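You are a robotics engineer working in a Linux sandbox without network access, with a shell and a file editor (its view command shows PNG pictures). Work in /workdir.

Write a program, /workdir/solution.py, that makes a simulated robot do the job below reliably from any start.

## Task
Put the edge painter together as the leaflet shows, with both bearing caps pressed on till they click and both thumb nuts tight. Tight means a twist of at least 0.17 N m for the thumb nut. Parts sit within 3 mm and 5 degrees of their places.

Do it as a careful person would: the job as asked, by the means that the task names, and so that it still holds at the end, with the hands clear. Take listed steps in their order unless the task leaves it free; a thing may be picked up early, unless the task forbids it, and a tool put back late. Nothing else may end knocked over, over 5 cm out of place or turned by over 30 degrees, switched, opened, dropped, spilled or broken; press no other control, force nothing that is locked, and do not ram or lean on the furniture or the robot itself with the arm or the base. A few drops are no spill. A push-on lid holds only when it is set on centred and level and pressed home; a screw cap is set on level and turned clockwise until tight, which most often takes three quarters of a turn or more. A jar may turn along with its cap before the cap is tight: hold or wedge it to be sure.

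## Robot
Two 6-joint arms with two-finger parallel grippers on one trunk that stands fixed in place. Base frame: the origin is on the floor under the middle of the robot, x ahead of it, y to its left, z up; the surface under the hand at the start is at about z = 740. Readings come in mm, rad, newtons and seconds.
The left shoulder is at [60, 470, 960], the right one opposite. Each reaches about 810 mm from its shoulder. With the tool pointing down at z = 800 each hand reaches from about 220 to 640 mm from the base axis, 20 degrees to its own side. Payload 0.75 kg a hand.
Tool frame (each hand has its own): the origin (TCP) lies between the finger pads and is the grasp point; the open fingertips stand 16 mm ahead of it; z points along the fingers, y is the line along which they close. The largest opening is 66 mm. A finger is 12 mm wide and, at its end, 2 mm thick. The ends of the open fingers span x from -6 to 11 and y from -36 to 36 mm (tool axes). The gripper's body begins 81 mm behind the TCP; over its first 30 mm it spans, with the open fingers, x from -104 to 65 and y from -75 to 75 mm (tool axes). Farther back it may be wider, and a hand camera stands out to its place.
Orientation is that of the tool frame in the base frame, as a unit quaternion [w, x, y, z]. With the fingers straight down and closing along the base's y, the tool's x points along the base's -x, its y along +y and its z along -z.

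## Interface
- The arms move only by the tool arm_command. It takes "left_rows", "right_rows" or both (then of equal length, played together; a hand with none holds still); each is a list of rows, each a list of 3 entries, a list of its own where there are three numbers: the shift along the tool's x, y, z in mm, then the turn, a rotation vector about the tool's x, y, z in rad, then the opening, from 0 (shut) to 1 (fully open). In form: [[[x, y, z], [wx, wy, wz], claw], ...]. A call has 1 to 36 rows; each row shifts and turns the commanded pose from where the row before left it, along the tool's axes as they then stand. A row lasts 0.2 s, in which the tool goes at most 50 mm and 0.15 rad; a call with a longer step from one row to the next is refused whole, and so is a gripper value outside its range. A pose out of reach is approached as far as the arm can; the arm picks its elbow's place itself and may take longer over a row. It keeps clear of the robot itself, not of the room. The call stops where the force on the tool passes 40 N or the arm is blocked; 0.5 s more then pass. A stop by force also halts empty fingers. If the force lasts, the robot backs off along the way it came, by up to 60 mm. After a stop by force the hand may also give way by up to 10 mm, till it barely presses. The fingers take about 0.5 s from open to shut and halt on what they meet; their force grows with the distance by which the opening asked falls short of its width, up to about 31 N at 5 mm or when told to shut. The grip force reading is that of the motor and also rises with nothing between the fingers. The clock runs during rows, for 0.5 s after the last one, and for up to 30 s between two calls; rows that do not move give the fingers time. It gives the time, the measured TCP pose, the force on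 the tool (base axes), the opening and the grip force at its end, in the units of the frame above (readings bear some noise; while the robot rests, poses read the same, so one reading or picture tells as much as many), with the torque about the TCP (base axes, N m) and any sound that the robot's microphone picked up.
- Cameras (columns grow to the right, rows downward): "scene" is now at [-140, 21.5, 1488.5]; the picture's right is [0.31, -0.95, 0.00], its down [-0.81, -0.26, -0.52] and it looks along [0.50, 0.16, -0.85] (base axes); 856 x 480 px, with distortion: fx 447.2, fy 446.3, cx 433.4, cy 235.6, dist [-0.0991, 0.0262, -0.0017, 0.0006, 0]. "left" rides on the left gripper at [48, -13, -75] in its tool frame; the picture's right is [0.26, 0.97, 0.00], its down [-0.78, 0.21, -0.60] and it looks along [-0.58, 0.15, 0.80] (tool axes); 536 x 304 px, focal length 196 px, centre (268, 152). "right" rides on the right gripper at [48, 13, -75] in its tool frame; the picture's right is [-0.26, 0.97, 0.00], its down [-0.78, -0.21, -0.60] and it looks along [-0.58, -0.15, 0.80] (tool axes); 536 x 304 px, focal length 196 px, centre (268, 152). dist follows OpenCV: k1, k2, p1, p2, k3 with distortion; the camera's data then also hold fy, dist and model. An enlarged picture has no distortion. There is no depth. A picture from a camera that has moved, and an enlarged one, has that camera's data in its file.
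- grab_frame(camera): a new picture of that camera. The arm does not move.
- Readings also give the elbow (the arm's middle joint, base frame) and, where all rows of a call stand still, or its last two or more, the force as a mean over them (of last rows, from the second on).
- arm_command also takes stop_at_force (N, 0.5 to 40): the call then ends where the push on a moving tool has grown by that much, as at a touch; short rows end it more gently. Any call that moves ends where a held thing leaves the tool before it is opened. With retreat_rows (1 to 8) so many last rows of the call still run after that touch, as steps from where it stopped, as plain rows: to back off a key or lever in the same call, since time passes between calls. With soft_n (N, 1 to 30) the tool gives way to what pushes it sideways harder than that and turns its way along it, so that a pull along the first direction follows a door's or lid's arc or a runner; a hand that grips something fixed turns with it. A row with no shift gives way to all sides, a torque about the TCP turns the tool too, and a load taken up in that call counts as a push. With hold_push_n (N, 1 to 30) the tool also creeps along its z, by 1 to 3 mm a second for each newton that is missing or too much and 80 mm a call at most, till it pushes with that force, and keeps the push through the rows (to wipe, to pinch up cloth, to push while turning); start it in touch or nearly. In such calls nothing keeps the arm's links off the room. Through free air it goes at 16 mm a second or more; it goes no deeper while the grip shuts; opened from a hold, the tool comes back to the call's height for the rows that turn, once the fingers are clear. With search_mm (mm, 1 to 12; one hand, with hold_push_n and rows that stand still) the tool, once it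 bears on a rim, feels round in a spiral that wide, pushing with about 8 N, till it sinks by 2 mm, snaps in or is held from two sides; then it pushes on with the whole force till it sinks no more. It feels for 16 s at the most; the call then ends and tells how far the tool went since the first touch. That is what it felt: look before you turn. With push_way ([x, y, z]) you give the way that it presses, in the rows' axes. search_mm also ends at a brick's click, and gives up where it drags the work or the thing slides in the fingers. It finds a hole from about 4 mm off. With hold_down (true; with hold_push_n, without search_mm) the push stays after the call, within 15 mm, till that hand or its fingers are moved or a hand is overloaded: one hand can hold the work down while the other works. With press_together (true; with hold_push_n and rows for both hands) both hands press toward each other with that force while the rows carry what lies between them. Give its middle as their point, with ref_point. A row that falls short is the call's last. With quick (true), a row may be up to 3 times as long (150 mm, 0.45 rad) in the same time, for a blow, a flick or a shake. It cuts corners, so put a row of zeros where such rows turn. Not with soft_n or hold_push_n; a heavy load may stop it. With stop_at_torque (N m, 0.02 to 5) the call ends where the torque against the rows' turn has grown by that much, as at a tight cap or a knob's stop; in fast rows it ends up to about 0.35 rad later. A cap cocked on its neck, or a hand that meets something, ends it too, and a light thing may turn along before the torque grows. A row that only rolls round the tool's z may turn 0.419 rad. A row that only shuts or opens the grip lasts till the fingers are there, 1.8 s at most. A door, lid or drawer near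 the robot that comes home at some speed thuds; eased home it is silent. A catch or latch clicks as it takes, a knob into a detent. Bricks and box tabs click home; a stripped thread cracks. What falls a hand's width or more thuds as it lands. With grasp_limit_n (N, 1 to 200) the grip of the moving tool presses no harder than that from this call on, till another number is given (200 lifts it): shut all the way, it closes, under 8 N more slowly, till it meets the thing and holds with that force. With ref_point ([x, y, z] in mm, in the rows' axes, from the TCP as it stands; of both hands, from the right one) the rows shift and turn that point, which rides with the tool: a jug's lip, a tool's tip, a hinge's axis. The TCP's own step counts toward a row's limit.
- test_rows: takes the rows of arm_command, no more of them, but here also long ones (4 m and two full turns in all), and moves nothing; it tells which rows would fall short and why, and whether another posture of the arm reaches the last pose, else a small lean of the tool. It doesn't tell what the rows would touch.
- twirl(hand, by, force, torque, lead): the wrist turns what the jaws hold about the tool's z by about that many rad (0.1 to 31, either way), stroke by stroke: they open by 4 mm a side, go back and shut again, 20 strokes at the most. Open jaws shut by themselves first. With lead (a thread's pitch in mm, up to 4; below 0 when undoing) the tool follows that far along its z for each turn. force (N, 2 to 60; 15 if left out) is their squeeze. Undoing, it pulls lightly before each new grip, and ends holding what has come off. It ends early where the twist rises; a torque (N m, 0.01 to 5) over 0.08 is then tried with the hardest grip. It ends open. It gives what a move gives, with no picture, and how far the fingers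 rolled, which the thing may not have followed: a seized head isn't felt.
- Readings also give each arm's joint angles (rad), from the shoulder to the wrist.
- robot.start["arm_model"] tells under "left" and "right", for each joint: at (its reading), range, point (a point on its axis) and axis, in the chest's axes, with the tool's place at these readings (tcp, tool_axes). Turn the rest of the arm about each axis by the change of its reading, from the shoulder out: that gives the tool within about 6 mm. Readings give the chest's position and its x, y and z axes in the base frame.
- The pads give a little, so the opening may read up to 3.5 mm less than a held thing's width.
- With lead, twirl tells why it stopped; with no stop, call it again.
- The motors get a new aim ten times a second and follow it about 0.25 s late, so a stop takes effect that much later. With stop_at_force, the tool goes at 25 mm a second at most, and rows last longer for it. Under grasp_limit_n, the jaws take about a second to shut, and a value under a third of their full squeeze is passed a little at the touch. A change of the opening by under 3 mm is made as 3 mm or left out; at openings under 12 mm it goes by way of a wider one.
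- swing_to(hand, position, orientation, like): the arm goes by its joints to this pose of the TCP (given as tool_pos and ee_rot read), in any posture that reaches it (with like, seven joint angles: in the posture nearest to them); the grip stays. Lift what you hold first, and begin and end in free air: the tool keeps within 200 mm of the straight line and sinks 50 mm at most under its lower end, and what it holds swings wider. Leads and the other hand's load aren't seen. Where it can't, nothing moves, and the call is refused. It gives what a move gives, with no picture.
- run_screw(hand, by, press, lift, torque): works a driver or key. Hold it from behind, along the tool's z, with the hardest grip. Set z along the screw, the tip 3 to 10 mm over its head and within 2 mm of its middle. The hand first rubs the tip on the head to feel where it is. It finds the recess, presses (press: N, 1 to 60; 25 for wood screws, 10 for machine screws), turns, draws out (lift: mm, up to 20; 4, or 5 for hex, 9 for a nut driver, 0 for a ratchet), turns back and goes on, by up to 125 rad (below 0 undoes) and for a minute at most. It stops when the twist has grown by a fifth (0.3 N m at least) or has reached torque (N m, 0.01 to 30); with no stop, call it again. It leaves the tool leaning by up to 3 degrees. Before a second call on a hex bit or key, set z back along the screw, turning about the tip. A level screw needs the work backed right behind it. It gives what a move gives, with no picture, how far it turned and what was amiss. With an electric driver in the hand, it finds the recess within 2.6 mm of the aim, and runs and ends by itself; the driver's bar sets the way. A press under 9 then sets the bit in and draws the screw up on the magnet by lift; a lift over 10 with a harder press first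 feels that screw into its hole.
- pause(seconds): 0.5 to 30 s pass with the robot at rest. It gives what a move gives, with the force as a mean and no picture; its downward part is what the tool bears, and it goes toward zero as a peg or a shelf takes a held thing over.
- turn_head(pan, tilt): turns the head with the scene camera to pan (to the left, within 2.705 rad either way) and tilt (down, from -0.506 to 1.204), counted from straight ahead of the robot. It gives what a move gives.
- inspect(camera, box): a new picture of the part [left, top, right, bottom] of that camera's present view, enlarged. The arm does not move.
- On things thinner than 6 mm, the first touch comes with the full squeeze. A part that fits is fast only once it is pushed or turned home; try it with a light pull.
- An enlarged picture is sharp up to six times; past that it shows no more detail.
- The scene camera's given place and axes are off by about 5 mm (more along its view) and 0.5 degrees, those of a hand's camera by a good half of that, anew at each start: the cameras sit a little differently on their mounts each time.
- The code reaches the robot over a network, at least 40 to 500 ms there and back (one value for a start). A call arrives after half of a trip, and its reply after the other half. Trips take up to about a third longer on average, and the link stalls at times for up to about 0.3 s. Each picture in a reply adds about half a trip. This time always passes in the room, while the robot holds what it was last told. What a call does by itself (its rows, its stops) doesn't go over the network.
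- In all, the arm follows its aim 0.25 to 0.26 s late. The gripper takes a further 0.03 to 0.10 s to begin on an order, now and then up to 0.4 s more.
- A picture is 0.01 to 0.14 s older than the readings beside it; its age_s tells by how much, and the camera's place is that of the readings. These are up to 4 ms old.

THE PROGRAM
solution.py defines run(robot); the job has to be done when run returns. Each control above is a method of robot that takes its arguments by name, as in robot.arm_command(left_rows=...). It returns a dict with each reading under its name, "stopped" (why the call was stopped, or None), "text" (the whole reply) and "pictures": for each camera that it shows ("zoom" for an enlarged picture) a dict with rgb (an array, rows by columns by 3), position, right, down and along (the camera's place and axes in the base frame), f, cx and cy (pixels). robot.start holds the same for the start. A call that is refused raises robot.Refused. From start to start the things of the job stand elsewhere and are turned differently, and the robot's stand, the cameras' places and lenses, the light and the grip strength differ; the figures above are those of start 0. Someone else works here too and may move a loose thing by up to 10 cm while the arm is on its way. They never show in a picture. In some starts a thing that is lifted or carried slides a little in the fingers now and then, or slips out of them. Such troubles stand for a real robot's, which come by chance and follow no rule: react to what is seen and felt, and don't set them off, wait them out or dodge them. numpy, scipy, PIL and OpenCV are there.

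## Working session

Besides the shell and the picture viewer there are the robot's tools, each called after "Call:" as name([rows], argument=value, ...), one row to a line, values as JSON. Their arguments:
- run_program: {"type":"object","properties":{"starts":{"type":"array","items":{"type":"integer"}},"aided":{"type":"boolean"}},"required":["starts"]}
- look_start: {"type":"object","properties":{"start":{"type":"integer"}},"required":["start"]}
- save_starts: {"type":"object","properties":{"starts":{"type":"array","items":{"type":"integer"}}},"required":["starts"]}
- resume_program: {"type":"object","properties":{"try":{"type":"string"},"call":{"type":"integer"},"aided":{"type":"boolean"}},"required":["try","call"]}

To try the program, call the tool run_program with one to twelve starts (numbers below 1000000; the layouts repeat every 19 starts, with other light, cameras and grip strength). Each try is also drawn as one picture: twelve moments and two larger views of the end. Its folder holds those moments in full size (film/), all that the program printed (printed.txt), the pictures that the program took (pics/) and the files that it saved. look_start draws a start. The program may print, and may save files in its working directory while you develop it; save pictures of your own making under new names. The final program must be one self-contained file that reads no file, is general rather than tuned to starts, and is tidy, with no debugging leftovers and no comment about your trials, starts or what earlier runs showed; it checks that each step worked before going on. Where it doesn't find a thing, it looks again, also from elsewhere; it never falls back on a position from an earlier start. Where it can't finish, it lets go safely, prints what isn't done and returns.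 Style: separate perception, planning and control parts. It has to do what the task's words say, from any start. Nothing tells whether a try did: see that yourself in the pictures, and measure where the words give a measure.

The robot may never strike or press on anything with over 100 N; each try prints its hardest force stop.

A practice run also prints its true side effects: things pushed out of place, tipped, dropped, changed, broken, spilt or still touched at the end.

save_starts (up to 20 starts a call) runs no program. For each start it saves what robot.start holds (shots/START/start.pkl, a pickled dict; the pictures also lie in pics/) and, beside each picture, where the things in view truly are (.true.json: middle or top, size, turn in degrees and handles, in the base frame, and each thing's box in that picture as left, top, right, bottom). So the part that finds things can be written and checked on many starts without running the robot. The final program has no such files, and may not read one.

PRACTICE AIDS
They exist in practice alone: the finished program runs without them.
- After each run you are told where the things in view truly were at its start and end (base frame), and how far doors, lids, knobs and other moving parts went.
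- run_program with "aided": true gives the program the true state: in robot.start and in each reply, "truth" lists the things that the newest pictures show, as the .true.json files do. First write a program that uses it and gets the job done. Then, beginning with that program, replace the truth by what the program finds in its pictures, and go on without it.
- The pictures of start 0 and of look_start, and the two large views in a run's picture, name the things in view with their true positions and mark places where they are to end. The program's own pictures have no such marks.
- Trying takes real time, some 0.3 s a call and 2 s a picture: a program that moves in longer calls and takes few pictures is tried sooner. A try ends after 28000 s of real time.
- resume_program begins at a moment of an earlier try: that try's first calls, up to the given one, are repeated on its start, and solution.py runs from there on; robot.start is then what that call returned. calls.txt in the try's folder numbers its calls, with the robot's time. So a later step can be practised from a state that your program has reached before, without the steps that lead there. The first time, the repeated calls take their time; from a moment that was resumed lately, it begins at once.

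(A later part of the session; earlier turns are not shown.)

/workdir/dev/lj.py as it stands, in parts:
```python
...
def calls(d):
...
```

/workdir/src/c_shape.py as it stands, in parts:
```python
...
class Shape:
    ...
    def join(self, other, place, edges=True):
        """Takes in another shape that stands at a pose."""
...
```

View /workdir/v/a.png

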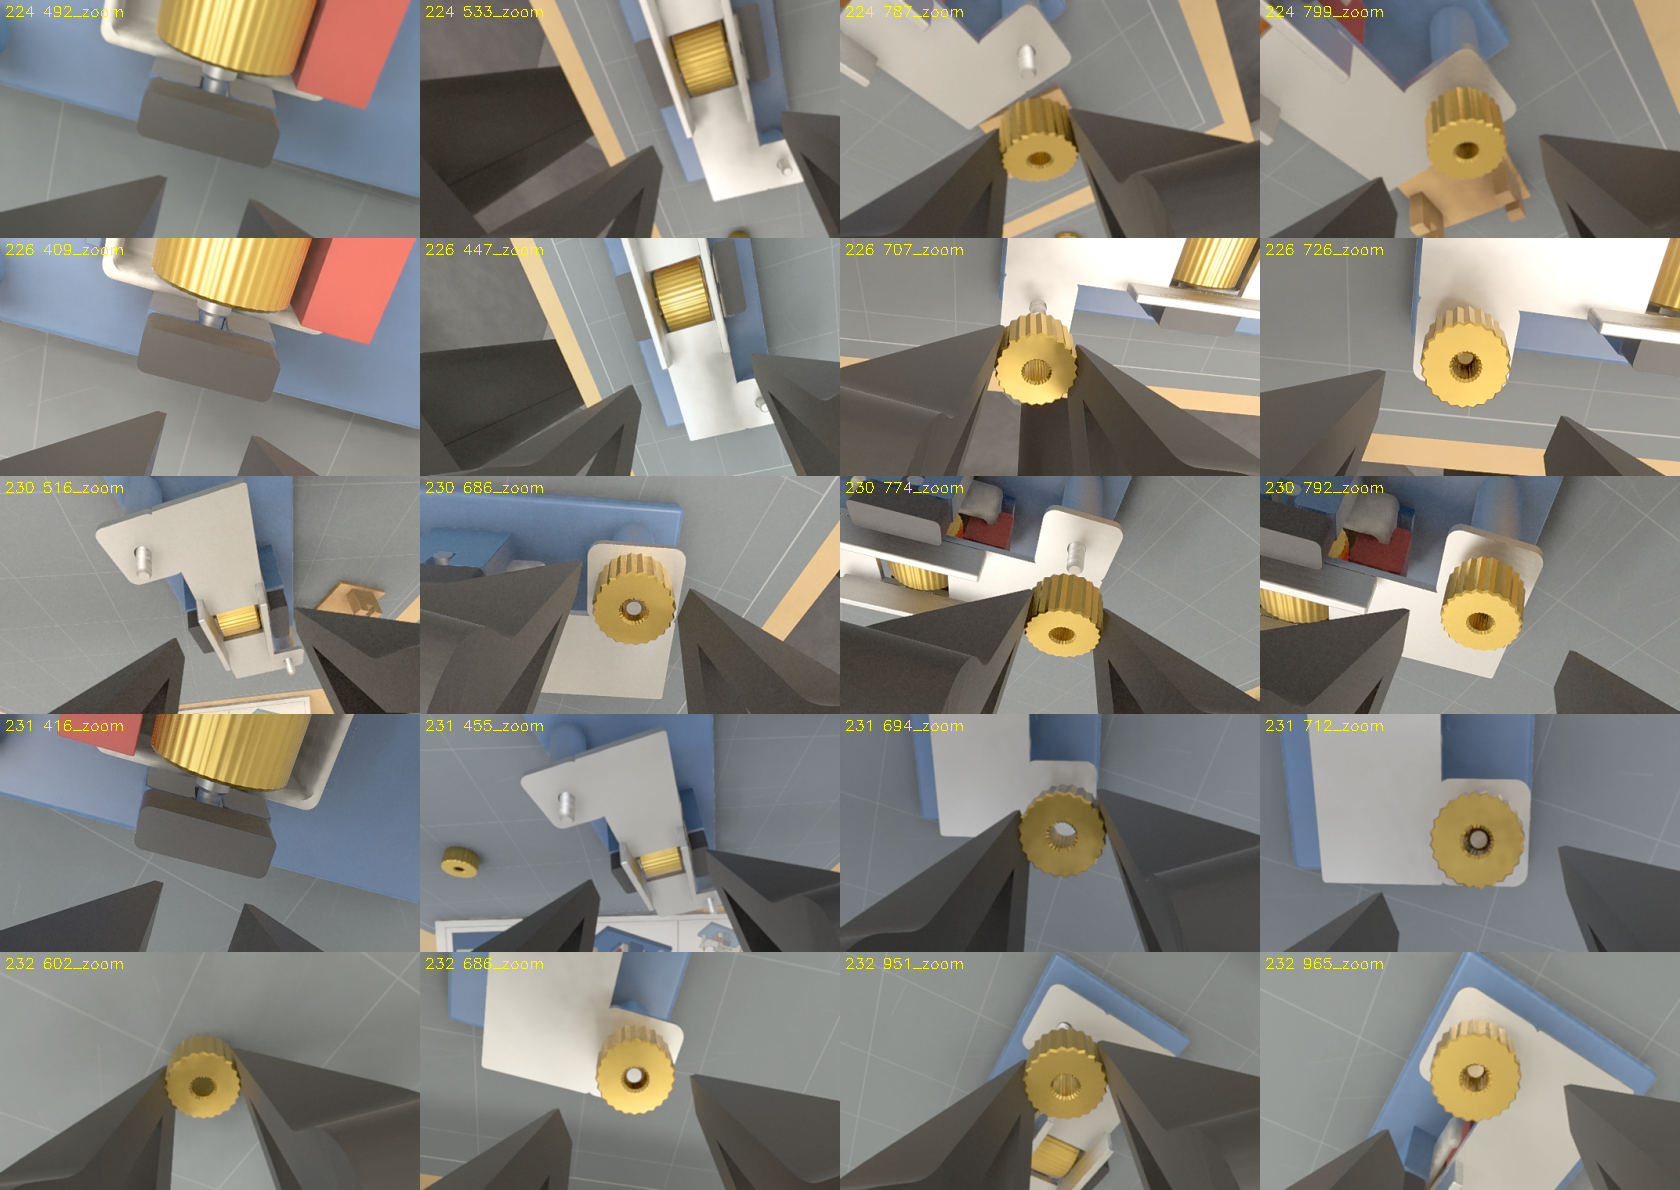

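Call:
run_program(starts=[233,234,235,236,237,238,239,50021,61234,314159,808080,999331])

```text
start 233: the program ran to its end; ended at 1334 s after 842 calls; force stops 0; side effects: none; picture: runs/066_start233/film.png
truly, at the start (base frame, mm): edge painter frame middle [420.0, 11.0, 772.0], turned -170.0 degrees; paint trough middle [315.0, 189.0, 751.0], turned -17.0 degrees; paint roller middle [445.0, 188.0, 764.0], turned -104.0 degrees; paint wiper middle [540.0, 154.0, 751.0], turned 135.0 degrees; guide deck middle [394.0, -146.0, 748.0], turned -152.0 degrees; bearing cap middle [247.0, 142.0, 745.0], turned -113.0 degrees; bearing cap middle [548.0, -71.0, 745.0], turned -169.0 degrees; thumb nut middle [374.0, 95.0, 747.0], turned -84.0 degrees; thumb nut middle [259.0, 58.0, 747.0], turned 8.0 degrees; roller cradle middle [444.0, 187.0, 754.0], turned -104.0 degrees; oval turn lock middle [395.0, 345.0, 749.0], turned -90.0 degrees; knurled handle nut middle [320.0, 360.0, 748.0], turned -90.0 degrees; knurled handle nut middle [265.0, 360.0, 748.0], turned -90.0 degrees; name card frame middle [480.0, 350.0, 744.0], turned -90.0 degrees; edge painter leaflet middle [677.0, 85.0, 873.0], turned -90.0 degrees; rivet cap middle [320.0, 421.0, 745.0], turned -90.0 degrees
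truly, at the end (base frame, mm): edge painter frame middle [356.0, 4.0, 772.0], turned -171.0 degrees; paint trough middle [356.0, 4.0, 763.0], turned -171.0 degrees; paint roller middle [356.0, 5.0, 779.0], turned -171.0 degrees; paint wiper middle [330.0, 1.0, 775.0], turned -171.0 degrees; guide deck middle [356.0, 4.0, 798.0], turned 9.0 degrees; bearing cap middle [352.0, 27.0, 792.0], turned -171.0 degrees; bearing cap middle [360.0, -19.0, 792.0], turned -170.0 degrees; thumb nut middle [413.0, 42.0, 800.0], turned -58.0 degrees; thumb nut middle [300.0, -33.0, 800.0], turned 37.0 degrees; case lid middle [390.0, -400.0, 767.0], turned 0.0 degrees; rivet cap middle [320.0, 473.0, 745.0], turned -90.0 degrees; rivet cap middle [320.0, 525.0, 745.0], turned -90.0 degrees; strap keeper middle [385.0, 505.0, 744.0], turned -90.0 degrees; rivet cap middle [320.0, 421.0, 745.0], turned -90.0 degrees; rivet cap middle [265.0, 473.0, 745.0], turned -90.0 degrees; strap keeper middle [385.0, 425.0, 744.0], turned -90.0 degrees
The edge painter is put together.

start 234: the program ran to its end; ended at 1268 s after 814 calls; force stops 0; side effects: none; picture: runs/066_start234/film.png
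truly, at the start (base frame, mm): edge painter frame middle [433.0, 16.0, 772.0], turned 91.0 degrees; paint trough middle [544.0, 237.0, 751.0], turned -132.0 degrees; paint roller middle [407.0, 181.0, 764.0], turned -98.0 degrees; paint wiper middle [514.0, 166.0, 751.0], turned 123.0 degrees; guide deck middle [360.0, -209.0, 748.0], turned 105.0 degrees; bearing cap middle [261.0, -119.0, 745.0], turned -143.0 degrees; bearing cap middle [546.0, -6.0, 745.0], turned -11.0 degrees; thumb nut middle [478.0, -128.0, 747.0], turned 90.0 degrees; thumb nut middle [226.0, -43.0, 747.0], turned 121.0 degrees; roller cradle middle [407.0, 181.0, 754.0], turned -98.0 degrees; oval turn lock middle [395.0, 345.0, 749.0], turned -90.0 degrees; knurled handle nut middle [320.0, 360.0, 748.0], turned -90.0 degrees; name card frame middle [480.0, 350.0, 744.0], turned -90.0 degrees; knurled handle nut middle [265.0, 360.0, 748.0], turned -90.0 degrees; strap keeper middle [385.0, 425.0, 744.0], turned -90.0 degrees; rivet cap middle [320.0, 421.0, 745.0], turned -90.0 degrees
truly, at the end (base frame, mm): edge painter frame middle [324.0, 23.0, 772.0], turned 94.0 degrees; paint trough middle [324.0, 23.0, 763.0], turned -86.0 degrees; paint roller middle [324.0, 23.0, 779.0], turned -86.0 degrees; guide deck middle [324.0, 23.0, 798.0], turned 94.0 degrees; bearing cap middle [301.0, 21.0, 792.0], turned -88.0 degrees; bearing cap middle [348.0, 25.0, 793.0], turned 94.0 degrees; thumb nut middle [357.0, -37.0, 800.0], turned 98.0 degrees; thumb nut middle [292.0, 83.0, 800.0], turned 159.0 degrees; case lid middle [390.0, -400.0, 767.0], turned 0.0 degrees; rivet cap middle [320.0, 473.0, 745.0], turned -90.0 degrees; rivet cap middle [320.0, 525.0, 745.0], turned -90.0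 degrees; strap keeper middle [385.0, 505.0, 744.0], turned -90.0 degrees; rivet cap middle [320.0, 421.0, 745.0], turned -90.0 degrees; rivet cap middle [265.0, 473.0, 745.0], turned -90.0 degrees; strap keeper middle [385.0, 425.0, 744.0], turned -90.0 degrees; rivet cap middle [265.0, 525.0, 745.0], turned -90.0 degrees
The edge painter is put together.

start 235: the program ran to its end; ended at 1302 s after 823 calls; force stops 0; side effects: none; picture: runs/066_start235/film.png
truly, at the start (base frame, mm): edge painter frame middle [379.0, 19.0, 772.0], turned 56.0 degrees; paint trough middle [407.0, 226.0, 751.0], turned 134.0 degrees; paint roller middle [295.0, 156.0, 764.0], turned -85.0 degrees; paint wiper middle [489.0, 166.0, 751.0], turned -18.0 degrees; guide deck middle [440.0, -233.0, 748.0], turned 102.0 degrees; bearing cap middle [527.0, -47.0, 745.0], turned 76.0 degrees; bearing cap middle [490.0, -95.0, 745.0], turned -155.0 degrees; thumb nut middle [355.0, -293.0, 747.0], turned 134.0 degrees; thumb nut middle [289.0, -124.0, 747.0], turned -167.0 degrees; roller cradle middle [295.0, 155.0, 754.0], turned -85.0 degrees; oval turn lock middle [395.0, 345.0, 749.0], turned -90.0 degrees; knurled handle nut middle [320.0, 360.0, 748.0], turned -90.0 degrees; knurled handle nut middle [265.0, 360.0, 748.0], turned -90.0 degrees; name card frame middle [480.0, 350.0, 744.0], turned -90.0 degrees; case lid middle [390.0, -400.0, 767.0], turned 0.0 degrees; rivet cap middle [320.0, 421.0, 745.0], turned -90.0 degrees
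truly, at the end (base frame, mm): edge painter frame middle [342.0, 17.0, 772.0], turned 52.0 degrees; paint trough middle [342.0, 18.0, 763.0], turned 52.0 degrees; paint roller middle [342.0, 17.0, 779.0], turned 53.0 degrees; guide deck middle [342.0, 17.0, 798.0], turned 52.0 degrees; bearing cap middle [323.0, 31.0, 792.0], turned -128.0 degrees; bearing cap middle [361.0, 3.0, 792.0], turned 53.0 degrees; thumb nut middle [326.0, -49.0, 800.0], turned 106.0 degrees; thumb nut middle [358.0, 83.0, 800.0], turned -157.0 degrees; case lid middle [390.0, -400.0, 767.0], turned 0.0 degrees; rivet cap middle [320.0, 473.0, 745.0], turned -90.0 degrees; rivet cap middle [320.0, 525.0, 745.0], turned -90.0 degrees; rivet cap middle [320.0, 421.0, 745.0], turned -90.0 degrees; rivet cap middle [265.0, 473.0, 745.0], turned -90.0 degrees; strap keeper middle [385.0, 505.0, 744.0], turned -90.0 degrees; strap keeper middle [385.0, 425.0, 744.0], turned -90.0 degrees; rivet cap middle [265.0, 525.0, 745.0], turned -90.0 degrees
The edge painter is put together.

start 236: the program ran to its end; ended at 1320 s after 842 calls; force stops 0; side effects: none; picture: runs/066_start236/film.png
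truly, at the start (base frame, mm): edge painter frame middle [405.0, 63.0, 772.0], turned -91.0 degrees; paint trough middle [509.0, -13.0, 751.0], turned -63.0 degrees; paint roller middle [288.0, 198.0, 764.0], turned -83.0 degrees; paint wiper middle [294.0, 82.0, 751.0], turned -66.0 degrees; guide deck middle [454.0, -170.0, 748.0], turned -60.0 degrees; bearing cap middle [390.0, 252.0, 745.0], turned -116.0 degrees; bearing cap middle [499.0, 230.0, 745.0], turned -40.0 degrees; thumb nut middle [232.0, 31.0, 747.0], turned 163.0 degrees; thumb nut middle [236.0, -206.0, 747.0], turned 51.0 degrees; roller cradle middle [288.0, 197.0, 754.0], turned -83.0 degrees; case lid middle [390.0, -350.0, 767.0], turned 0.0 degrees; oval turn lock middle [395.0, 395.0, 749.0], turned -90.0 degrees; knurled handle nut middle [320.0, 410.0, 748.0], turned -90.0 degrees; knurled handle nut middle [265.0, 410.0, 748.0], turned -90.0 degrees; name card frame middle [480.0, 400.0, 744.0], turned -90.0 degrees; edge painter leaflet middle [684.0, 82.0, 873.0], turned -88.0 degrees
truly, at the end (base frame, mm): edge painter frame middle [390.0, 59.0, 772.0], turned -107.0 degrees; paint trough middle [390.0, 59.0, 763.0], turned -107.0 degrees; paint roller middle [390.0, 59.0, 779.0], turned 73.0 degrees; guide deck middle [390.0, 59.0, 798.0], turned -107.0 degrees; bearing cap middle [368.0, 66.0, 792.0], turned -107.0 degrees; bearing cap middle [413.0, 52.0, 792.0], turned 73.0 degrees; thumb nut middle [382.0, 127.0, 800.0], turned -102.0 degrees; thumb nut middle [399.0, -8.0, 800.0], turned 129.0 degrees; rivet cap middle [320.0, 471.0, 745.0], turned -90.0 degrees; knurled handle nut middle [320.0, 410.0, 748.0], turned -90.0 degrees; long divider middle [336.0, -590.0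, 762.0], turned -90.0 degrees; strap keeper middle [385.0, 475.0, 744.0], turned -90.0 degrees; short divider middle [304.0, -590.0, 762.0], turned -90.0 degrees; rivet cap middle [320.0, 523.0, 745.0], turned -90.0 degrees; rivet cap middle [265.0, 471.0, 745.0], turned -90.0 degrees; short divider middle [272.0, -590.0, 762.0], turned -90.0 degrees
The edge painter is put together.

start 237: the program ran to its end; ended at 1301 s after 867 calls; force stops 0; side effects: none; picture: runs/066_start237/film.png
truly, at the start (base frame, mm): edge painter frame middle [530.0, 20.0, 772.0], turned -90.0 degrees; paint trough middle [611.0, 77.0, 751.0], turned -88.0 degrees; paint roller middle [560.0, 167.0, 764.0], turned -61.0 degrees; paint wiper middle [630.0, -89.0, 751.0], turned 17.0 degrees; guide deck middle [490.0, -169.0, 748.0], turned 96.0 degrees; bearing cap middle [343.0, -108.0, 745.0], turned 18.0 degrees; bearing cap middle [335.0, -200.0, 745.0], turned 106.0 degrees; thumb nut middle [354.0, -1.0, 747.0], turned 53.0 degrees; thumb nut middle [427.0, 73.0, 747.0], turned -30.0 degrees; case lid middle [490.0, -400.0, 767.0], turned 0.0 degrees; roller cradle middle [560.0, 167.0, 754.0], turned -61.0 degrees; knurled handle nut middle [365.0, 360.0, 748.0], turned -90.0 degrees; knurled handle nut middle [420.0, 360.0, 748.0], turned -90.0 degrees; oval turn lock middle [495.0, 345.0, 749.0], turned -90.0 degrees; rivet cap middle [365.0, 421.0, 745.0], turned -90.0 degrees; rivet cap middle [420.0, 421.0, 745.0], turned -90.0 degrees
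truly, at the end (base frame, mm): edge painter frame middle [430.0, 86.0, 772.0], turned -139.0 degrees; paint trough middle [430.0, 86.0, 763.0], turned -139.0 degrees; paint roller middle [430.0, 87.0, 779.0], turned -140.0 degrees; paint wiper middle [410.0, 69.0, 775.0], turned 40.0 degrees; guide deck middle [431.0, 87.0, 798.0], turned 41.0 degrees; bearing cap middle [446.0, 68.0, 793.0], turned -139.0 degrees; bearing cap middle [415.0, 104.0, 792.0], turned 41.0 degrees; thumb nut middle [401.0, 25.0, 800.0], turned 49.0 degrees; thumb nut middle [459.0, 148.0, 800.0], turned -61.0 degrees; rivet cap middle [365.0, 473.0, 745.0], turned -90.0 degrees; rivet cap middle [365.0, 421.0, 745.0], turned -90.0 degrees; rivet cap middle [365.0, 525.0, 745.0], turned -90.0 degrees; rivet cap middle [420.0, 473.0, 745.0], turned -90.0 degrees; rivet cap middle [420.0, 421.0, 745.0], turned -90.0 degrees; knurled handle nut middle [365.0, 360.0, 748.0], turned -90.0 degrees; rivet cap middle [420.0, 525.0, 745.0], turned -90.0 degrees
Trouble: the thumb nut is not where it was
The edge painter is put together.

start 238: the program ran to its end; ended at 1374 s after 900 calls; force stops 0; side effects: none; picture: runs/066_start238/film.png
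truly, at the start (base frame, mm): edge painter frame middle [515.0, 9.0, 772.0], turned 16.0 degrees; paint trough middle [443.0, 175.0, 751.0], turned -28.0 degrees; paint roller middle [289.0, 130.0, 764.0], turned -98.0 degrees; paint wiper middle [312.0, -109.0, 751.0], turned 130.0 degrees; guide deck middle [477.0, -131.0, 748.0], turned -15.0 degrees; bearing cap middle [331.0, 55.0, 745.0], turned -32.0 degrees; bearing cap middle [282.0, -189.0, 745.0], turned -32.0 degrees; thumb nut middle [504.0, -243.0, 747.0], turned 131.0 degrees; thumb nut middle [373.0, -34.0, 747.0], turned -72.0 degrees; roller cradle middle [289.0, 130.0, 754.0], turned -98.0 degrees; case lid middle [440.0, -400.0, 767.0], turned 0.0 degrees; knurled handle nut middle [315.0, 360.0, 748.0], turned -90.0 degrees; knurled handle nut middle [370.0, 360.0, 748.0], turned -90.0 degrees; oval turn lock middle [445.0, 345.0, 749.0], turned -90.0 degrees; rivet cap middle [315.0, 421.0, 745.0], turned -90.0 degrees
truly, at the end (base frame, mm): edge painter frame middle [435.0, 108.0, 772.0], turned 24.0 degrees; paint trough middle [434.0, 108.0, 763.0], turned 24.0 degrees; paint roller middle [434.0, 108.0, 779.0], turned -157.0 degrees; paint wiper middle [458.0, 119.0, 775.0], turned -156.0 degrees; guide deck middle [434.0, 108.0, 798.0], turned 23.0 degrees; bearing cap middle [425.0, 129.0, 793.0], turned 23.0 degrees; bearing cap middle [444.0, 86.0, 792.0], turned -157.0 degrees; thumb nut middle [389.0, 57.0, 800.0], turned -166.0 degrees; thumb nut middle [481.0, 158.0, 800.0], turned -126.0 degrees; rivet cap middle [315.0, 473.0, 745.0], turned -90.0 degrees; rivet cap middle [370.0, 473.0, 745.0], turned -90.0 degrees; rivet cap middle [315.0, 525.0, 745.0], turned -90.0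 degrees; rivet cap middle [315.0, 421.0, 745.0], turned -90.0 degrees; rivet cap middle [370.0, 525.0, 745.0], turned -90.0 degrees; rivet cap middle [370.0, 421.0, 745.0], turned -90.0 degrees; case lid middle [440.0, -400.0, 767.0], turned 0.0 degrees
Trouble: the trough is not where it was
The edge painter is put together.

start 239: the program ran to its end; ended at 1142 s after 861 calls; force stops 0; side effects: none; picture: runs/066_start239/film.png
truly, at the start (base frame, mm): edge painter frame middle [549.0, 158.0, 772.0], turned -81.0 degrees; paint trough middle [573.0, 302.0, 751.0], turned 65.0 degrees; paint roller middle [432.0, 162.0, 764.0], turned -96.0 degrees; paint wiper middle [559.0, 25.0, 751.0], turned 176.0 degrees; guide deck middle [401.0, -48.0, 748.0], turned 4.0 degrees; bearing cap middle [415.0, 84.0, 745.0], turned -115.0 degrees; bearing cap middle [334.0, 251.0, 745.0], turned -141.0 degrees; thumb nut middle [493.0, -177.0, 747.0], turned -160.0 degrees; thumb nut middle [333.0, -130.0, 747.0], turned 44.0 degrees; roller cradle middle [432.0, 162.0, 754.0], turned -96.0 degrees; oval turn lock middle [445.0, 395.0, 749.0], turned -90.0 degrees; knurled handle nut middle [370.0, 410.0, 748.0], turned -90.0 degrees; name card frame middle [530.0, 400.0, 744.0], turned -90.0 degrees; knurled handle nut middle [315.0, 410.0, 748.0], turned -90.0 degrees; strap keeper middle [435.0, 475.0, 744.0], turned -90.0 degrees; rivet cap middle [370.0, 471.0, 745.0], turned -90.0 degrees
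truly, at the end (base frame, mm): edge painter frame middle [506.0, 240.0, 772.0], turned -25.0 degrees; paint trough middle [506.0, 241.0, 763.0], turned 155.0 degrees; paint roller middle [506.0, 241.0, 779.0], turned -25.0 degrees; guide deck middle [506.0, 241.0, 798.0], turned -25.0 degrees; bearing cap middle [496.0, 219.0, 793.0], turned 155.0 degrees; bearing cap middle [516.0, 262.0, 792.0], turned 155.0 degrees; thumb nut middle [574.0, 240.0, 800.0], turned -54.0 degrees; thumb nut middle [438.0, 241.0, 800.0], turned -169.0 degrees; rivet cap middle [315.0, 471.0, 745.0], turned -90.0 degrees; knurled handle nut middle [315.0, 410.0, 748.0], turned -90.0 degrees; rivet cap middle [370.0, 471.0, 745.0], turned -90.0 degrees; rivet cap middle [315.0, 523.0, 745.0], turned -90.0 degrees; short divider middle [322.0, -590.0, 762.0], turned -90.0 degrees; knurled handle nut middle [370.0, 410.0, 748.0], turned -90.0 degrees; short divider middle [354.0, -590.0, 762.0], turned -90.0 degrees; rivet cap middle [370.0, 523.0, 745.0], turned -90.0 degrees
The edge painter is put together.

start 50021: the program ran to its end; ended at 1386 s after 866 calls; force stops 0; side effects: none; picture: runs/066_start50021/film.png
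truly, at the start (base frame, mm): edge painter frame middle [518.0, 57.0, 772.0], turned -174.0 degrees; paint trough middle [354.0, -5.0, 751.0], turned -143.0 degrees; paint roller middle [458.0, 185.0, 764.0], turned -111.0 degrees; paint wiper middle [459.0, 323.0, 751.0], turned -102.0 degrees; guide deck middle [550.0, -88.0, 748.0], turned -15.0 degrees; bearing cap middle [525.0, -213.0, 745.0], turned -82.0 degrees; bearing cap middle [360.0, 149.0, 745.0], turned -124.0 degrees; thumb nut middle [420.0, -64.0, 747.0], turned -161.0 degrees; thumb nut middle [382.0, -148.0, 747.0], turned 126.0 degrees; roller cradle middle [458.0, 184.0, 754.0], turned -111.0 degrees; case lid middle [440.0, -350.0, 767.0], turned 0.0 degrees; knurled handle nut middle [370.0, 410.0, 748.0], turned -90.0 degrees; knurled handle nut middle [315.0, 410.0, 748.0], turned -90.0 degrees; oval turn lock middle [445.0, 395.0, 749.0], turned -90.0 degrees; name card frame middle [530.0, 400.0, 744.0], turned -90.0 degrees; rivet cap middle [370.0, 471.0, 745.0], turned -90.0 degrees
truly, at the end (base frame, mm): edge painter frame middle [393.0, 48.0, 772.0], turned -171.0 degrees; paint trough middle [393.0, 49.0, 763.0], turned -172.0 degrees; paint roller middle [394.0, 49.0, 779.0], turned -171.0 degrees; paint wiper middle [367.0, 45.0, 775.0], turned -171.0 degrees; guide deck middle [393.0, 48.0, 798.0], turned 9.0 degrees; bearing cap middle [390.0, 72.0, 792.0], turned -171.0 degrees; bearing cap middle [397.0, 25.0, 792.0], turned 9.0 degrees; thumb nut middle [336.0, 11.0, 800.0], turned 169.0 degrees; thumb nut middle [450.0, 85.0, 800.0], turned 163.0 degrees; rivet cap middle [315.0, 471.0, 745.0], turned -90.0 degrees; rivet cap middle [370.0, 471.0, 745.0], turned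 -90.0 degrees; knurled handle nut middle [315.0, 410.0, 748.0], turned -90.0 degrees; knurled handle nut middle [370.0, 410.0, 748.0], turned -90.0 degrees; rivet cap middle [315.0, 523.0, 745.0], turned -90.0 degrees; short divider middle [322.0, -590.0, 762.0], turned -90.0 degrees; short divider middle [354.0, -590.0, 762.0], turned -90.0 degrees
The edge painter is put together.

start 61234: the program ran to its end; ended at 1473 s after 888 calls; force stops 0; side effects: none; picture: runs/066_start61234/film.png
truly, at the start (base frame, mm): edge painter frame middle [423.0, 136.0, 772.0], turned -87.0 degrees; paint trough middle [316.0, 179.0, 751.0], turned -20.0 degrees; paint roller middle [282.0, 273.0, 764.0], turned -65.0 degrees; paint wiper middle [474.0, 360.0, 751.0], turned 124.0 degrees; guide deck middle [518.0, -78.0, 748.0], turned -85.0 degrees; bearing cap middle [343.0, -10.0, 745.0], turned 152.0 degrees; bearing cap middle [400.0, -172.0, 745.0], turned -21.0 degrees; thumb nut middle [526.0, 88.0, 747.0], turned -46.0 degrees; thumb nut middle [372.0, -81.0, 747.0], turned -78.0 degrees; case lid middle [390.0, -300.0, 767.0], turned 0.0 degrees; roller cradle middle [282.0, 273.0, 754.0], turned -65.0 degrees; oval turn lock middle [395.0, 445.0, 749.0], turned -90.0 degrees; knurled handle nut middle [320.0, 460.0, 748.0], turned -90.0 degrees; name card frame middle [480.0, 450.0, 744.0], turned -90.0 degrees; knurled handle nut middle [265.0, 460.0, 748.0], turned -90.0 degrees; edge painter leaflet middle [714.0, 128.0, 873.0], turned -100.0 degrees
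truly, at the end (base frame, mm): edge painter frame middle [431.0, 139.0, 772.0], turned -95.0 degrees; paint trough middle [431.0, 139.0, 763.0], turned -95.0 degrees; paint roller middle [431.0, 139.0, 779.0], turned -95.0 degrees; paint wiper middle [434.0, 165.0, 775.0], turned 85.0 degrees; guide deck middle [431.0, 139.0, 798.0], turned -95.0 degrees; bearing cap middle [454.0, 137.0, 793.0], turned 85.0 degrees; bearing cap middle [407.0, 141.0, 792.0], turned 85.0 degrees; thumb nut middle [408.0, 203.0, 800.0], turned 3.0 degrees; thumb nut middle [453.0, 75.0, 800.0], turned -17.0 degrees; long divider middle [336.0, -540.0, 762.0], turned -90.0 degrees; short divider middle [304.0, -540.0, 762.0], turned -90.0 degrees; short divider middle [272.0, -540.0, 762.0], turned -90.0 degrees; knurled handle nut middle [320.0, 460.0, 748.0], turned -90.0 degrees; short divider middle [240.0, -540.0, 762.0], turned -90.0 degrees; knurled handle nut middle [265.0, 460.0, 748.0], turned -90.0 degrees; rivet cap middle [320.0, 521.0, 745.0], turned -90.0 degrees
Trouble: the wiper does not go into its place
The edge painter is put together.

start 314159: the program ran to its end; ended at 1217 s after 882 calls; force stops 0; side effects: none; picture: runs/066_start314159/film.png
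truly, at the start (base frame, mm): edge painter frame middle [518.0, 57.0, 772.0], turned -174.0 degrees; paint trough middle [354.0, -5.0, 751.0], turned -143.0 degrees; paint roller middle [458.0, 185.0, 764.0], turned -111.0 degrees; paint wiper middle [459.0, 322.0, 751.0], turned -102.0 degrees; guide deck middle [550.0, -88.0, 748.0], turned -15.0 degrees; bearing cap middle [525.0, -213.0, 745.0], turned -82.0 degrees; bearing cap middle [360.0, 149.0, 745.0], turned -124.0 degrees; thumb nut middle [420.0, -64.0, 747.0], turned -161.0 degrees; thumb nut middle [382.0, -148.0, 747.0], turned 126.0 degrees; roller cradle middle [458.0, 184.0, 754.0], turned -111.0 degrees; knurled handle nut middle [315.0, 410.0, 748.0], turned -90.0 degrees; knurled handle nut middle [370.0, 410.0, 748.0], turned -90.0 degrees; oval turn lock middle [445.0, 395.0, 749.0], turned -90.0 degrees; case lid middle [440.0, -350.0, 767.0], turned 0.0 degrees; rivet cap middle [315.0, 471.0, 745.0], turned -90.0 degrees
truly, at the end (base frame, mm): edge painter frame middle [374.0, 49.0, 772.0], turned -172.0 degrees; paint trough middle [374.0, 49.0, 763.0], turned -173.0 degrees; paint roller middle [374.0, 49.0, 779.0], turned -172.0 degrees; paint wiper middle [347.0, 46.0, 775.0], turned -173.0 degrees; guide deck middle [375.0, 49.0, 798.0], turned 8.0 degrees; bearing cap middle [371.0, 72.0, 793.0], turned 8.0 degrees; bearing cap middle [377.0, 25.0, 793.0], turned 7.0 degrees; thumb nut middle [432.0, 85.0, 800.0], turned 140.0 degrees; thumb nut middle [316.0, 12.0, 800.0], turned 124.0 degrees; rivet cap middle [315.0, 471.0, 745.0], turned -90.0 degrees; knurled handle nut middle [315.0, 410.0, 748.0], turned -90.0 degrees; rivet cap middle [370.0, 471.0, 745.0], turned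 -90.0 degrees; rivet cap middle [315.0, 523.0, 745.0], turned -90.0 degrees; knurled handle nut middle [370.0, 410.0, 748.0], turned -90.0 degrees; rivet cap middle [370.0, 523.0, 745.0], turned -90.0 degrees; short divider middle [322.0, -590.0, 762.0], turned -90.0 degrees
Trouble: the trough slipped out of the fingers
The edge painter is put together.

start 808080: the program ran to its end; ended at 1415 s after 979 calls; force stops 0; side effects: none; picture: runs/066_start808080/film.png
truly, at the start (base frame, mm): edge painter frame middle [515.0, 9.0, 772.0], turned 16.0 degrees; paint trough middle [443.0, 175.0, 751.0], turned -28.0 degrees; paint roller middle [289.0, 130.0, 764.0], turned -98.0 degrees; paint wiper middle [312.0, -109.0, 751.0], turned 130.0 degrees; guide deck middle [477.0, -131.0, 748.0], turned -15.0 degrees; bearing cap middle [331.0, 55.0, 745.0], turned -32.0 degrees; bearing cap middle [282.0, -189.0, 745.0], turned -32.0 degrees; thumb nut middle [504.0, -243.0, 747.0], turned 131.0 degrees; thumb nut middle [373.0, -34.0, 747.0], turned -72.0 degrees; roller cradle middle [289.0, 130.0, 754.0], turned -98.0 degrees; case lid middle [440.0, -400.0, 767.0], turned 0.0 degrees; knurled handle nut middle [315.0, 360.0, 748.0], turned -90.0 degrees; knurled handle nut middle [370.0, 360.0, 748.0], turned -90.0 degrees; oval turn lock middle [445.0, 345.0, 749.0], turned -90.0 degrees
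truly, at the end (base frame, mm): edge painter frame middle [454.0, 106.0, 772.0], turned 27.0 degrees; paint trough middle [454.0, 106.0, 763.0], turned 26.0 degrees; paint roller middle [454.0, 106.0, 779.0], turned -154.0 degrees; guide deck middle [455.0, 106.0, 798.0], turned 27.0 degrees; bearing cap middle [443.0, 127.0, 792.0], turned 27.0 degrees; bearing cap middle [465.0, 85.0, 792.0], turned -153.0 degrees; thumb nut middle [411.0, 53.0, 800.0], turned 145.0 degrees; thumb nut middle [497.0, 159.0, 800.0], turned -111.0 degrees; rivet cap middle [315.0, 473.0, 745.0], turned -90.0 degrees; rivet cap middle [370.0, 473.0, 745.0], turned -90.0 degrees; rivet cap middle [315.0, 421.0, 745.0], turned -90.0 degrees; rivet cap middle [370.0, 421.0, 745.0], turned -90.0 degrees; rivet cap middle [315.0, 525.0, 745.0], turned -90.0 degrees; rivet cap middle [370.0, 525.0, 745.0], turned -90.0 degrees; knurled handle nut middle [315.0, 360.0, 748.0], turned -90.0 degrees; case lid middle [440.0, -400.0, 767.0], turned 0.0 degrees
Trouble: the bearing cap is not where it was
The edge painter is put together.

start 999331: the program ran to its end; ended at 1386 s after 844 calls; force stops 0; side effects: none; picture: runs/066_start999331/film.png
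truly, at the start (base frame, mm): edge painter frame middle [379.0, 19.0, 772.0], turned 56.0 degrees; paint trough middle [407.0, 226.0, 751.0], turned 134.0 degrees; paint roller middle [295.0, 156.0, 764.0], turned -85.0 degrees; paint wiper middle [489.0, 166.0, 751.0], turned -18.0 degrees; guide deck middle [440.0, -233.0, 748.0], turned 102.0 degrees; bearing cap middle [527.0, -47.0, 745.0], turned 76.0 degrees; bearing cap middle [490.0, -95.0, 745.0], turned -155.0 degrees; thumb nut middle [355.0, -293.0, 747.0], turned 134.0 degrees; thumb nut middle [289.0, -124.0, 747.0], turned -167.0 degrees; roller cradle middle [295.0, 155.0, 754.0], turned -85.0 degrees; case lid middle [390.0, -400.0, 767.0], turned 0.0 degrees; knurled handle nut middle [265.0, 360.0, 748.0], turned -90.0 degrees; knurled handle nut middle [320.0, 360.0, 748.0], turned -90.0 degrees; oval turn lock middle [395.0, 345.0, 749.0], turned -90.0 degrees
truly, at the end (base frame, mm): edge painter frame middle [326.0, 13.0, 772.0], turned 56.0 degrees; paint trough middle [326.0, 14.0, 763.0], turned 56.0 degrees; paint roller middle [325.0, 14.0, 779.0], turned 56.0 degrees; guide deck middle [325.0, 13.0, 798.0], turned -124.0 degrees; bearing cap middle [306.0, 26.0, 792.0], turned -124.0 degrees; bearing cap middle [345.0, 0.0, 793.0], turned 55.0 degrees; thumb nut middle [337.0, 80.0, 800.0], turned -148.0 degrees; thumb nut middle [314.0, -54.0, 800.0], turned -171.0 degrees; case lid middle [390.0, -400.0, 767.0], turned 0.0 degrees; rivet cap middle [320.0, 473.0, 745.0], turned -90.0 degrees; rivet cap middle [320.0, 421.0, 745.0], turned -90.0 degrees; rivet cap middle [320.0, 525.0, 745.0], turned -90.0 degrees; strap keeper middle [385.0, 505.0, 744.0], turned -90.0 degrees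; strap keeper middle [385.0, 425.0, 744.0], turned -90.0 degrees; rivet cap middle [265.0, 473.0, 745.0], turned -90.0 degrees; rivet cap middle [265.0, 421.0, 745.0], turned -90.0 degrees
Trouble: the bearing cap is not where it was
Trouble: the deck slipped out of the fingers
The edge painter is put together.
```

```bash
cd /workdir; cat > redpics.py <<'E'
import cv2,glob,os,sys,numpy as np
# the latest hand pictures that show red close up
rows=[]
for s in sys.argv[1:]:
    d=glob.glob('runs/'+s)[0]
    fs=sorted(glob.glob(d+'/pics/*.png'),key=lambda f:int(os.path.basename(f).split('_')[0]))
    zs=[i for i,f in enumerate(fs) if 'zoom' in f and 'scene' not in fs[i-1]]
    def red(k):
        b,g,r=cv2.imread(fs[k]).astype(float).transpose(2,0,1);return ((r>1.7*g)&(r>1.7*b)&(g<1.35*b+4)&(r>25)).mean()
    R=[(k,red(k)) for k in zs]
    sel=[]
    for lim,n in ((0.03,2),(0.004,2)):
        sel+=[k for k,v in R if v>lim and k not in sel][-n:]
    ims=[]
    for k in sorted(sel):
        i=cv2.resize((255*(cv2.imread(fs[k])/255.)**0.65).astype('u1'),(380,215),interpolation=cv2.INTER_AREA)
        cv2.putText(i,s[9:]+' '+os.path.basename(fs[k])[:-4],(4,16),0,0.5,(0,255,255),1);ims.append(i)
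    rows.append(np.hstack(ims+[ims[0]*0]*(4-len(ims))))
cv2.imwrite('v/a.png',np.vstack(rows))
E
python3 redpics.py 066_start234 066_start235 066_start236 066_start239 066_start808080 066_start999331
```

```text
(no output)
```

View /workdir/v/a.png

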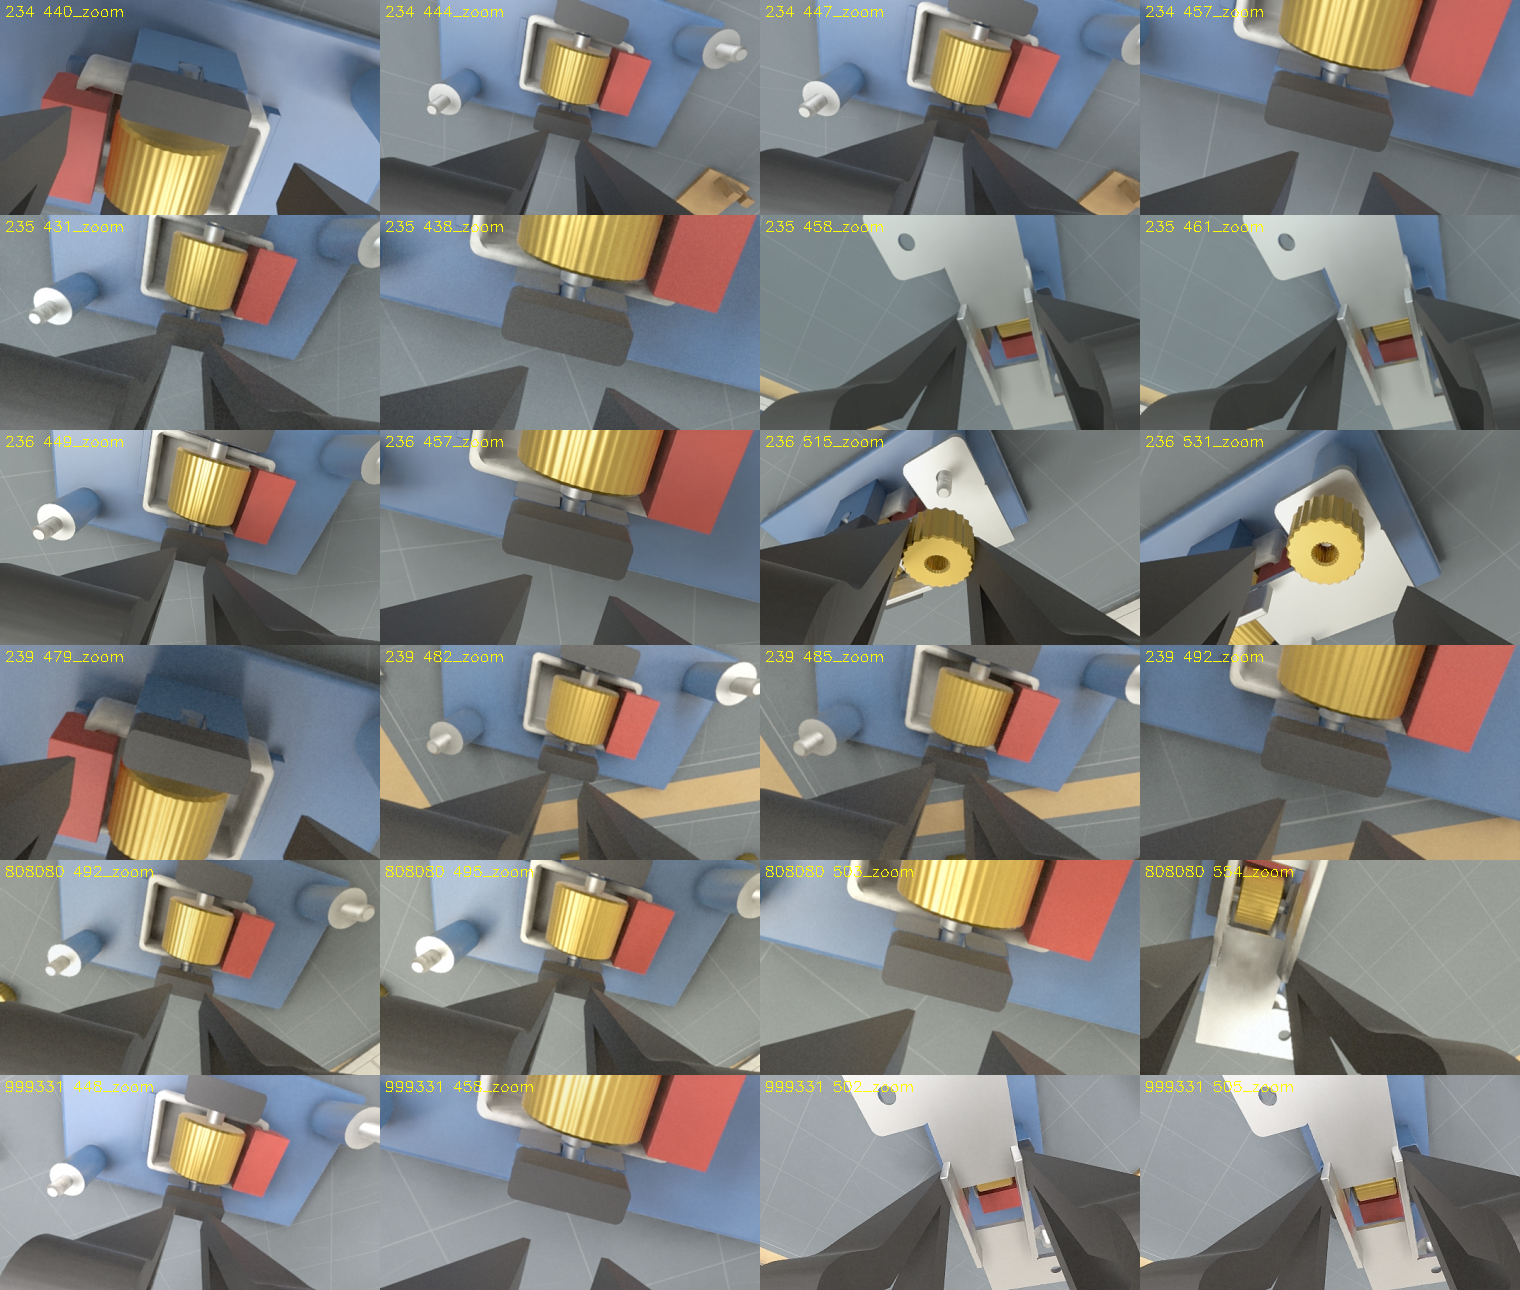

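```bash
cd /workdir; cmp solution.py runs/066_start233/solution.py && cmp solution.py runs/065_start221/solution.py && echo same; sed -n 1,30p solution.py; echo ...; grep -n "#" solution.py | grep -v "=====" | cut -c1-170; grep -n "=====" solution.py | cut -c1-140; grep -niE "trial|earlier run|start [0-9]|debug|pickle|open\(|truth|imwrite|sleep" solution.py; tail -14 runs/066_start233/calls.txt
```

```text
same
"""Assembles the edge painter with two soft arms that are guided by their hand cameras.

Lengths are in mm and angles in rad; a pose is a 4 x 4 matrix. The file has five parts: geometry,
models of the things, perception, planning and control; the job itself comes last.
"""
import contextlib
import itertools

import cv2
import numpy as np
from scipy.spatial import ConvexHull
from scipy.spatial.transform import Rotation


# ======================================================================== geometry

DEG = np.pi / 180
EX, EY, EZ = np.eye(3)


def rot(vector):
    """Rotation matrix of a rotation vector."""
    return cv2.Rodrigues(np.asarray(vector, float))[0]


def rotvec(matrix):
    return Rotation.from_matrix(matrix[:3, :3]).as_rotvec()


def pose(position=(0, 0, 0), rotation=None):
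...
545:ENTRY = {TROUGH: 33.5, WIPER: 10.0, ROLLER: 10.0, CAP: 6.5, DECK: 15.0, NUT: 12.0}  # height over the seat at which it meets the frame
547:REST_HEIGHT = {CAP: 1.5, NUT: THREAD_LENGTH}  # height over the seat at which it rests till it is fastened
823:    NEAR_EDGE = -220.0  # where the table ends, from the mat's middle
825:    LEAFLET_LINES = (170, 182, 194, 206, 218)  # how far behind the mat's middle the leaflets may stand, the wariest guess first
946:    LEDGES = (12, 15, 53)  # heights of the frame's foot, the trough's floor and the deck, on which a dropped thing may lie
1877:    SEATED = 2.6  # the height over its seat above which a part has not gone in
1881:    NUT_CAUGHT, NUT_DOWN = 4.6, 2.4  # heights over its seat below which a nut has caught the thread, and is on the deck
1882:    SNUG, TIGHT, FIRM = 0.12, 0.18, 0.24  # N m
2027:        radii = (1.9,) if thing.kind is WIPER else (1.9, 3.0, 4.0)  # wider circles of the wiper would drag the trough along
15:# ======================================================================== geometry
161:# ======================================================================== models
550:# ======================================================================== perception: fitting models to pictures
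779:# ======================================================================== perception: what is where
1345:# ======================================================================== planning
1608:# ======================================================================== control: one arm
1873:# ======================================================================== control: skills
2201:# ======================================================================== the job
829 1310.6 s arm_command
830 1311.8 s arm_command
831 1312.1 s grab_frame
832 1312.6 s inspect
833 1314.0 s arm_command
834 1315.4 s arm_command
835 1316.9 s arm_command
836 1318.0 s swing_to
837 1319.4 s arm_command
838 1320.4 s arm_command
839 1322.1 s arm_command
840 1330.1 s arm_command
841 1332.4 s arm_command
842 1333.4 s swing_to
```

```bash
cd /workdir; python3 - <<'E'
import glob
for d in sorted(glob.glob('runs/06[56]_start*')):
    L=[l.split() for l in open(d+'/calls.txt') if l[:1].isdigit()]
    seq=''.join({'arm_command':'a','swing_to':'S','grab_frame':'g','inspect':'i','turn_head':'h'}[l[3]] for l in L)
    # a stopped stroke is followed by swing_to and then by arm commands of the same hand; a park by a picture or another travel
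    import re
    ends=[m.start() for m in re.finditer(r'aS(?=aaa(S|$))',seq)]
    print(d[5:],len(seq),'firm stops at',[e+1 for e in ends][-3:],seq[-45:])
E
cat runs/06[56]_start*/printed.txt | sort | uniq -c
```

```text
065_start221 773 firm stops at [565, 768] iaaaaaaSaaagiaaaaSaaagiaaaaSaaagiaaaaaaaSaaaS
065_start222 857 firm stops at [666, 852] aaaagiaaaaaaaagiaaaaaSaaagiaaaaSaaagiaaaSaaaS
065_start223 947 firm stops at [942] aagiaaaaaaaagiaaaaaaSaaagiaaaaSaaagiaaaaSaaaS
065_start224 867 firm stops at [862] aaaaagiaaaaaaagiaaaaaSaaagiaaaaSaaagiaaaSaaaS
065_start225 870 firm stops at [648, 865] aagiaaaaaSaaagiaaaaaaaaaaaaaaaSaaagiaaaaSaaaS
065_start226 819 firm stops at [814] aaaaaaaaaaaaaaSaaagiaaaaaaaaaSaaagiaaaaaSaaaS
065_start227 792 firm stops at [602] aagiaaaaaaaSaaagiaaaaSaaagiaaaaaaagiaaaaaaaaS
065_start228 871 firm stops at [633, 866] iaaaaaaaaaagiaaaaaaaSaaagiaaaaSaaagiaaaaSaaaS
065_start229 955 firm stops at [724, 950] aaaaagiaaaaaaaaaaaSaaagiaaaSaaaaagiaaaaaSaaaS
065_start230 890 firm stops at [649, 885] aaaaagiaaaaaaagiaaaaSaaagiaaaaSaaagiaaaaSaaaS
065_start231 772 firm stops at [620, 767] aaaaagiaaaaaaagiaaaaaSaaagiaaaaSaaagiaaaSaaaS
065_start232 1064 firm stops at [] iaaaaaaaagiaaaaaSaaagiaaaaaSaaagiaaaaaaSaaaaS
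066_start233 842 firm stops at [614] giaaaaaaaaaaaaaaaaSaaagiaaaaaSaaagiaaaSaaaaaS
066_start234 814 firm stops at [809] giaaaaaagiaaaaaaaSaaagiaaaaaSaaagiaaaaaaSaaaS
066_start235 823 firm stops at [818] iaaaaaaaagiaaaaaaaSaaagiaaaaaaaSaaagiaaaSaaaS
066_start236 842 firm stops at [599] aaaagiaaaaaaaaaaaSaaagiaaaaaaaSaaagiaaaSaaaaS
066_start237 867 firm stops at [651, 862] aaaaaaaaSaaagiaaaaaaaaSaaagiaaaSaaagiaaaSaaaS
066_start238 900 firm stops at [709, 895] aaaaaagiaaaaaaaSaaagiaaaaaaaaSaaagiaaaaaSaaaS
066_start239 861 firm stops at [677, 856] aagiaaaaaaaagiaaaaaSaaagiaaaaaSaaagiaaaaSaaaS
066_start314159 882 firm stops at [682, 877] aaaaaaaagiaaaaaaaSaaagiaaaaaSaaaaagiaaaaSaaaS
066_start50021 866 firm stops at [643, 861] iaaaaSaaaaagiaaaaaaaaaaSaaagiaaaaaaaaaaaSaaaS
066_start61234 888 firm stops at [720, 883] aaaaaaaagiaaaaaaaaSaaagiaaaaaSaaagiaaaaaSaaaS
066_start808080 979 firm stops at [] giaaaaaaSaaagiaaaaSaaagiaaaaaaaaaagiaaaaaaaaS
066_start999331 844 firm stops at [839] giaaaaaaaagiaaaaSaaagiaaaaaaaSaaagiaaaaaSaaaS
     24 The edge painter is put together.
      6 Trouble: the bearing cap is not where it was
      1 Trouble: the bearing cap slipped out of the fingers
      1 Trouble: the deck is not where it was
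      2 Trouble: the deck slipped out of the fingers
      1 Trouble: the thumb nut is not where it was
      1 Trouble: the thumb nut is upside down
      2 Trouble: the thumb nut slipped out of the fingers
      1 Trouble: the trough is not where it was
      1 Trouble: the trough slipped out of the fingers
      1 Trouble: the wiper does not go into its place
```

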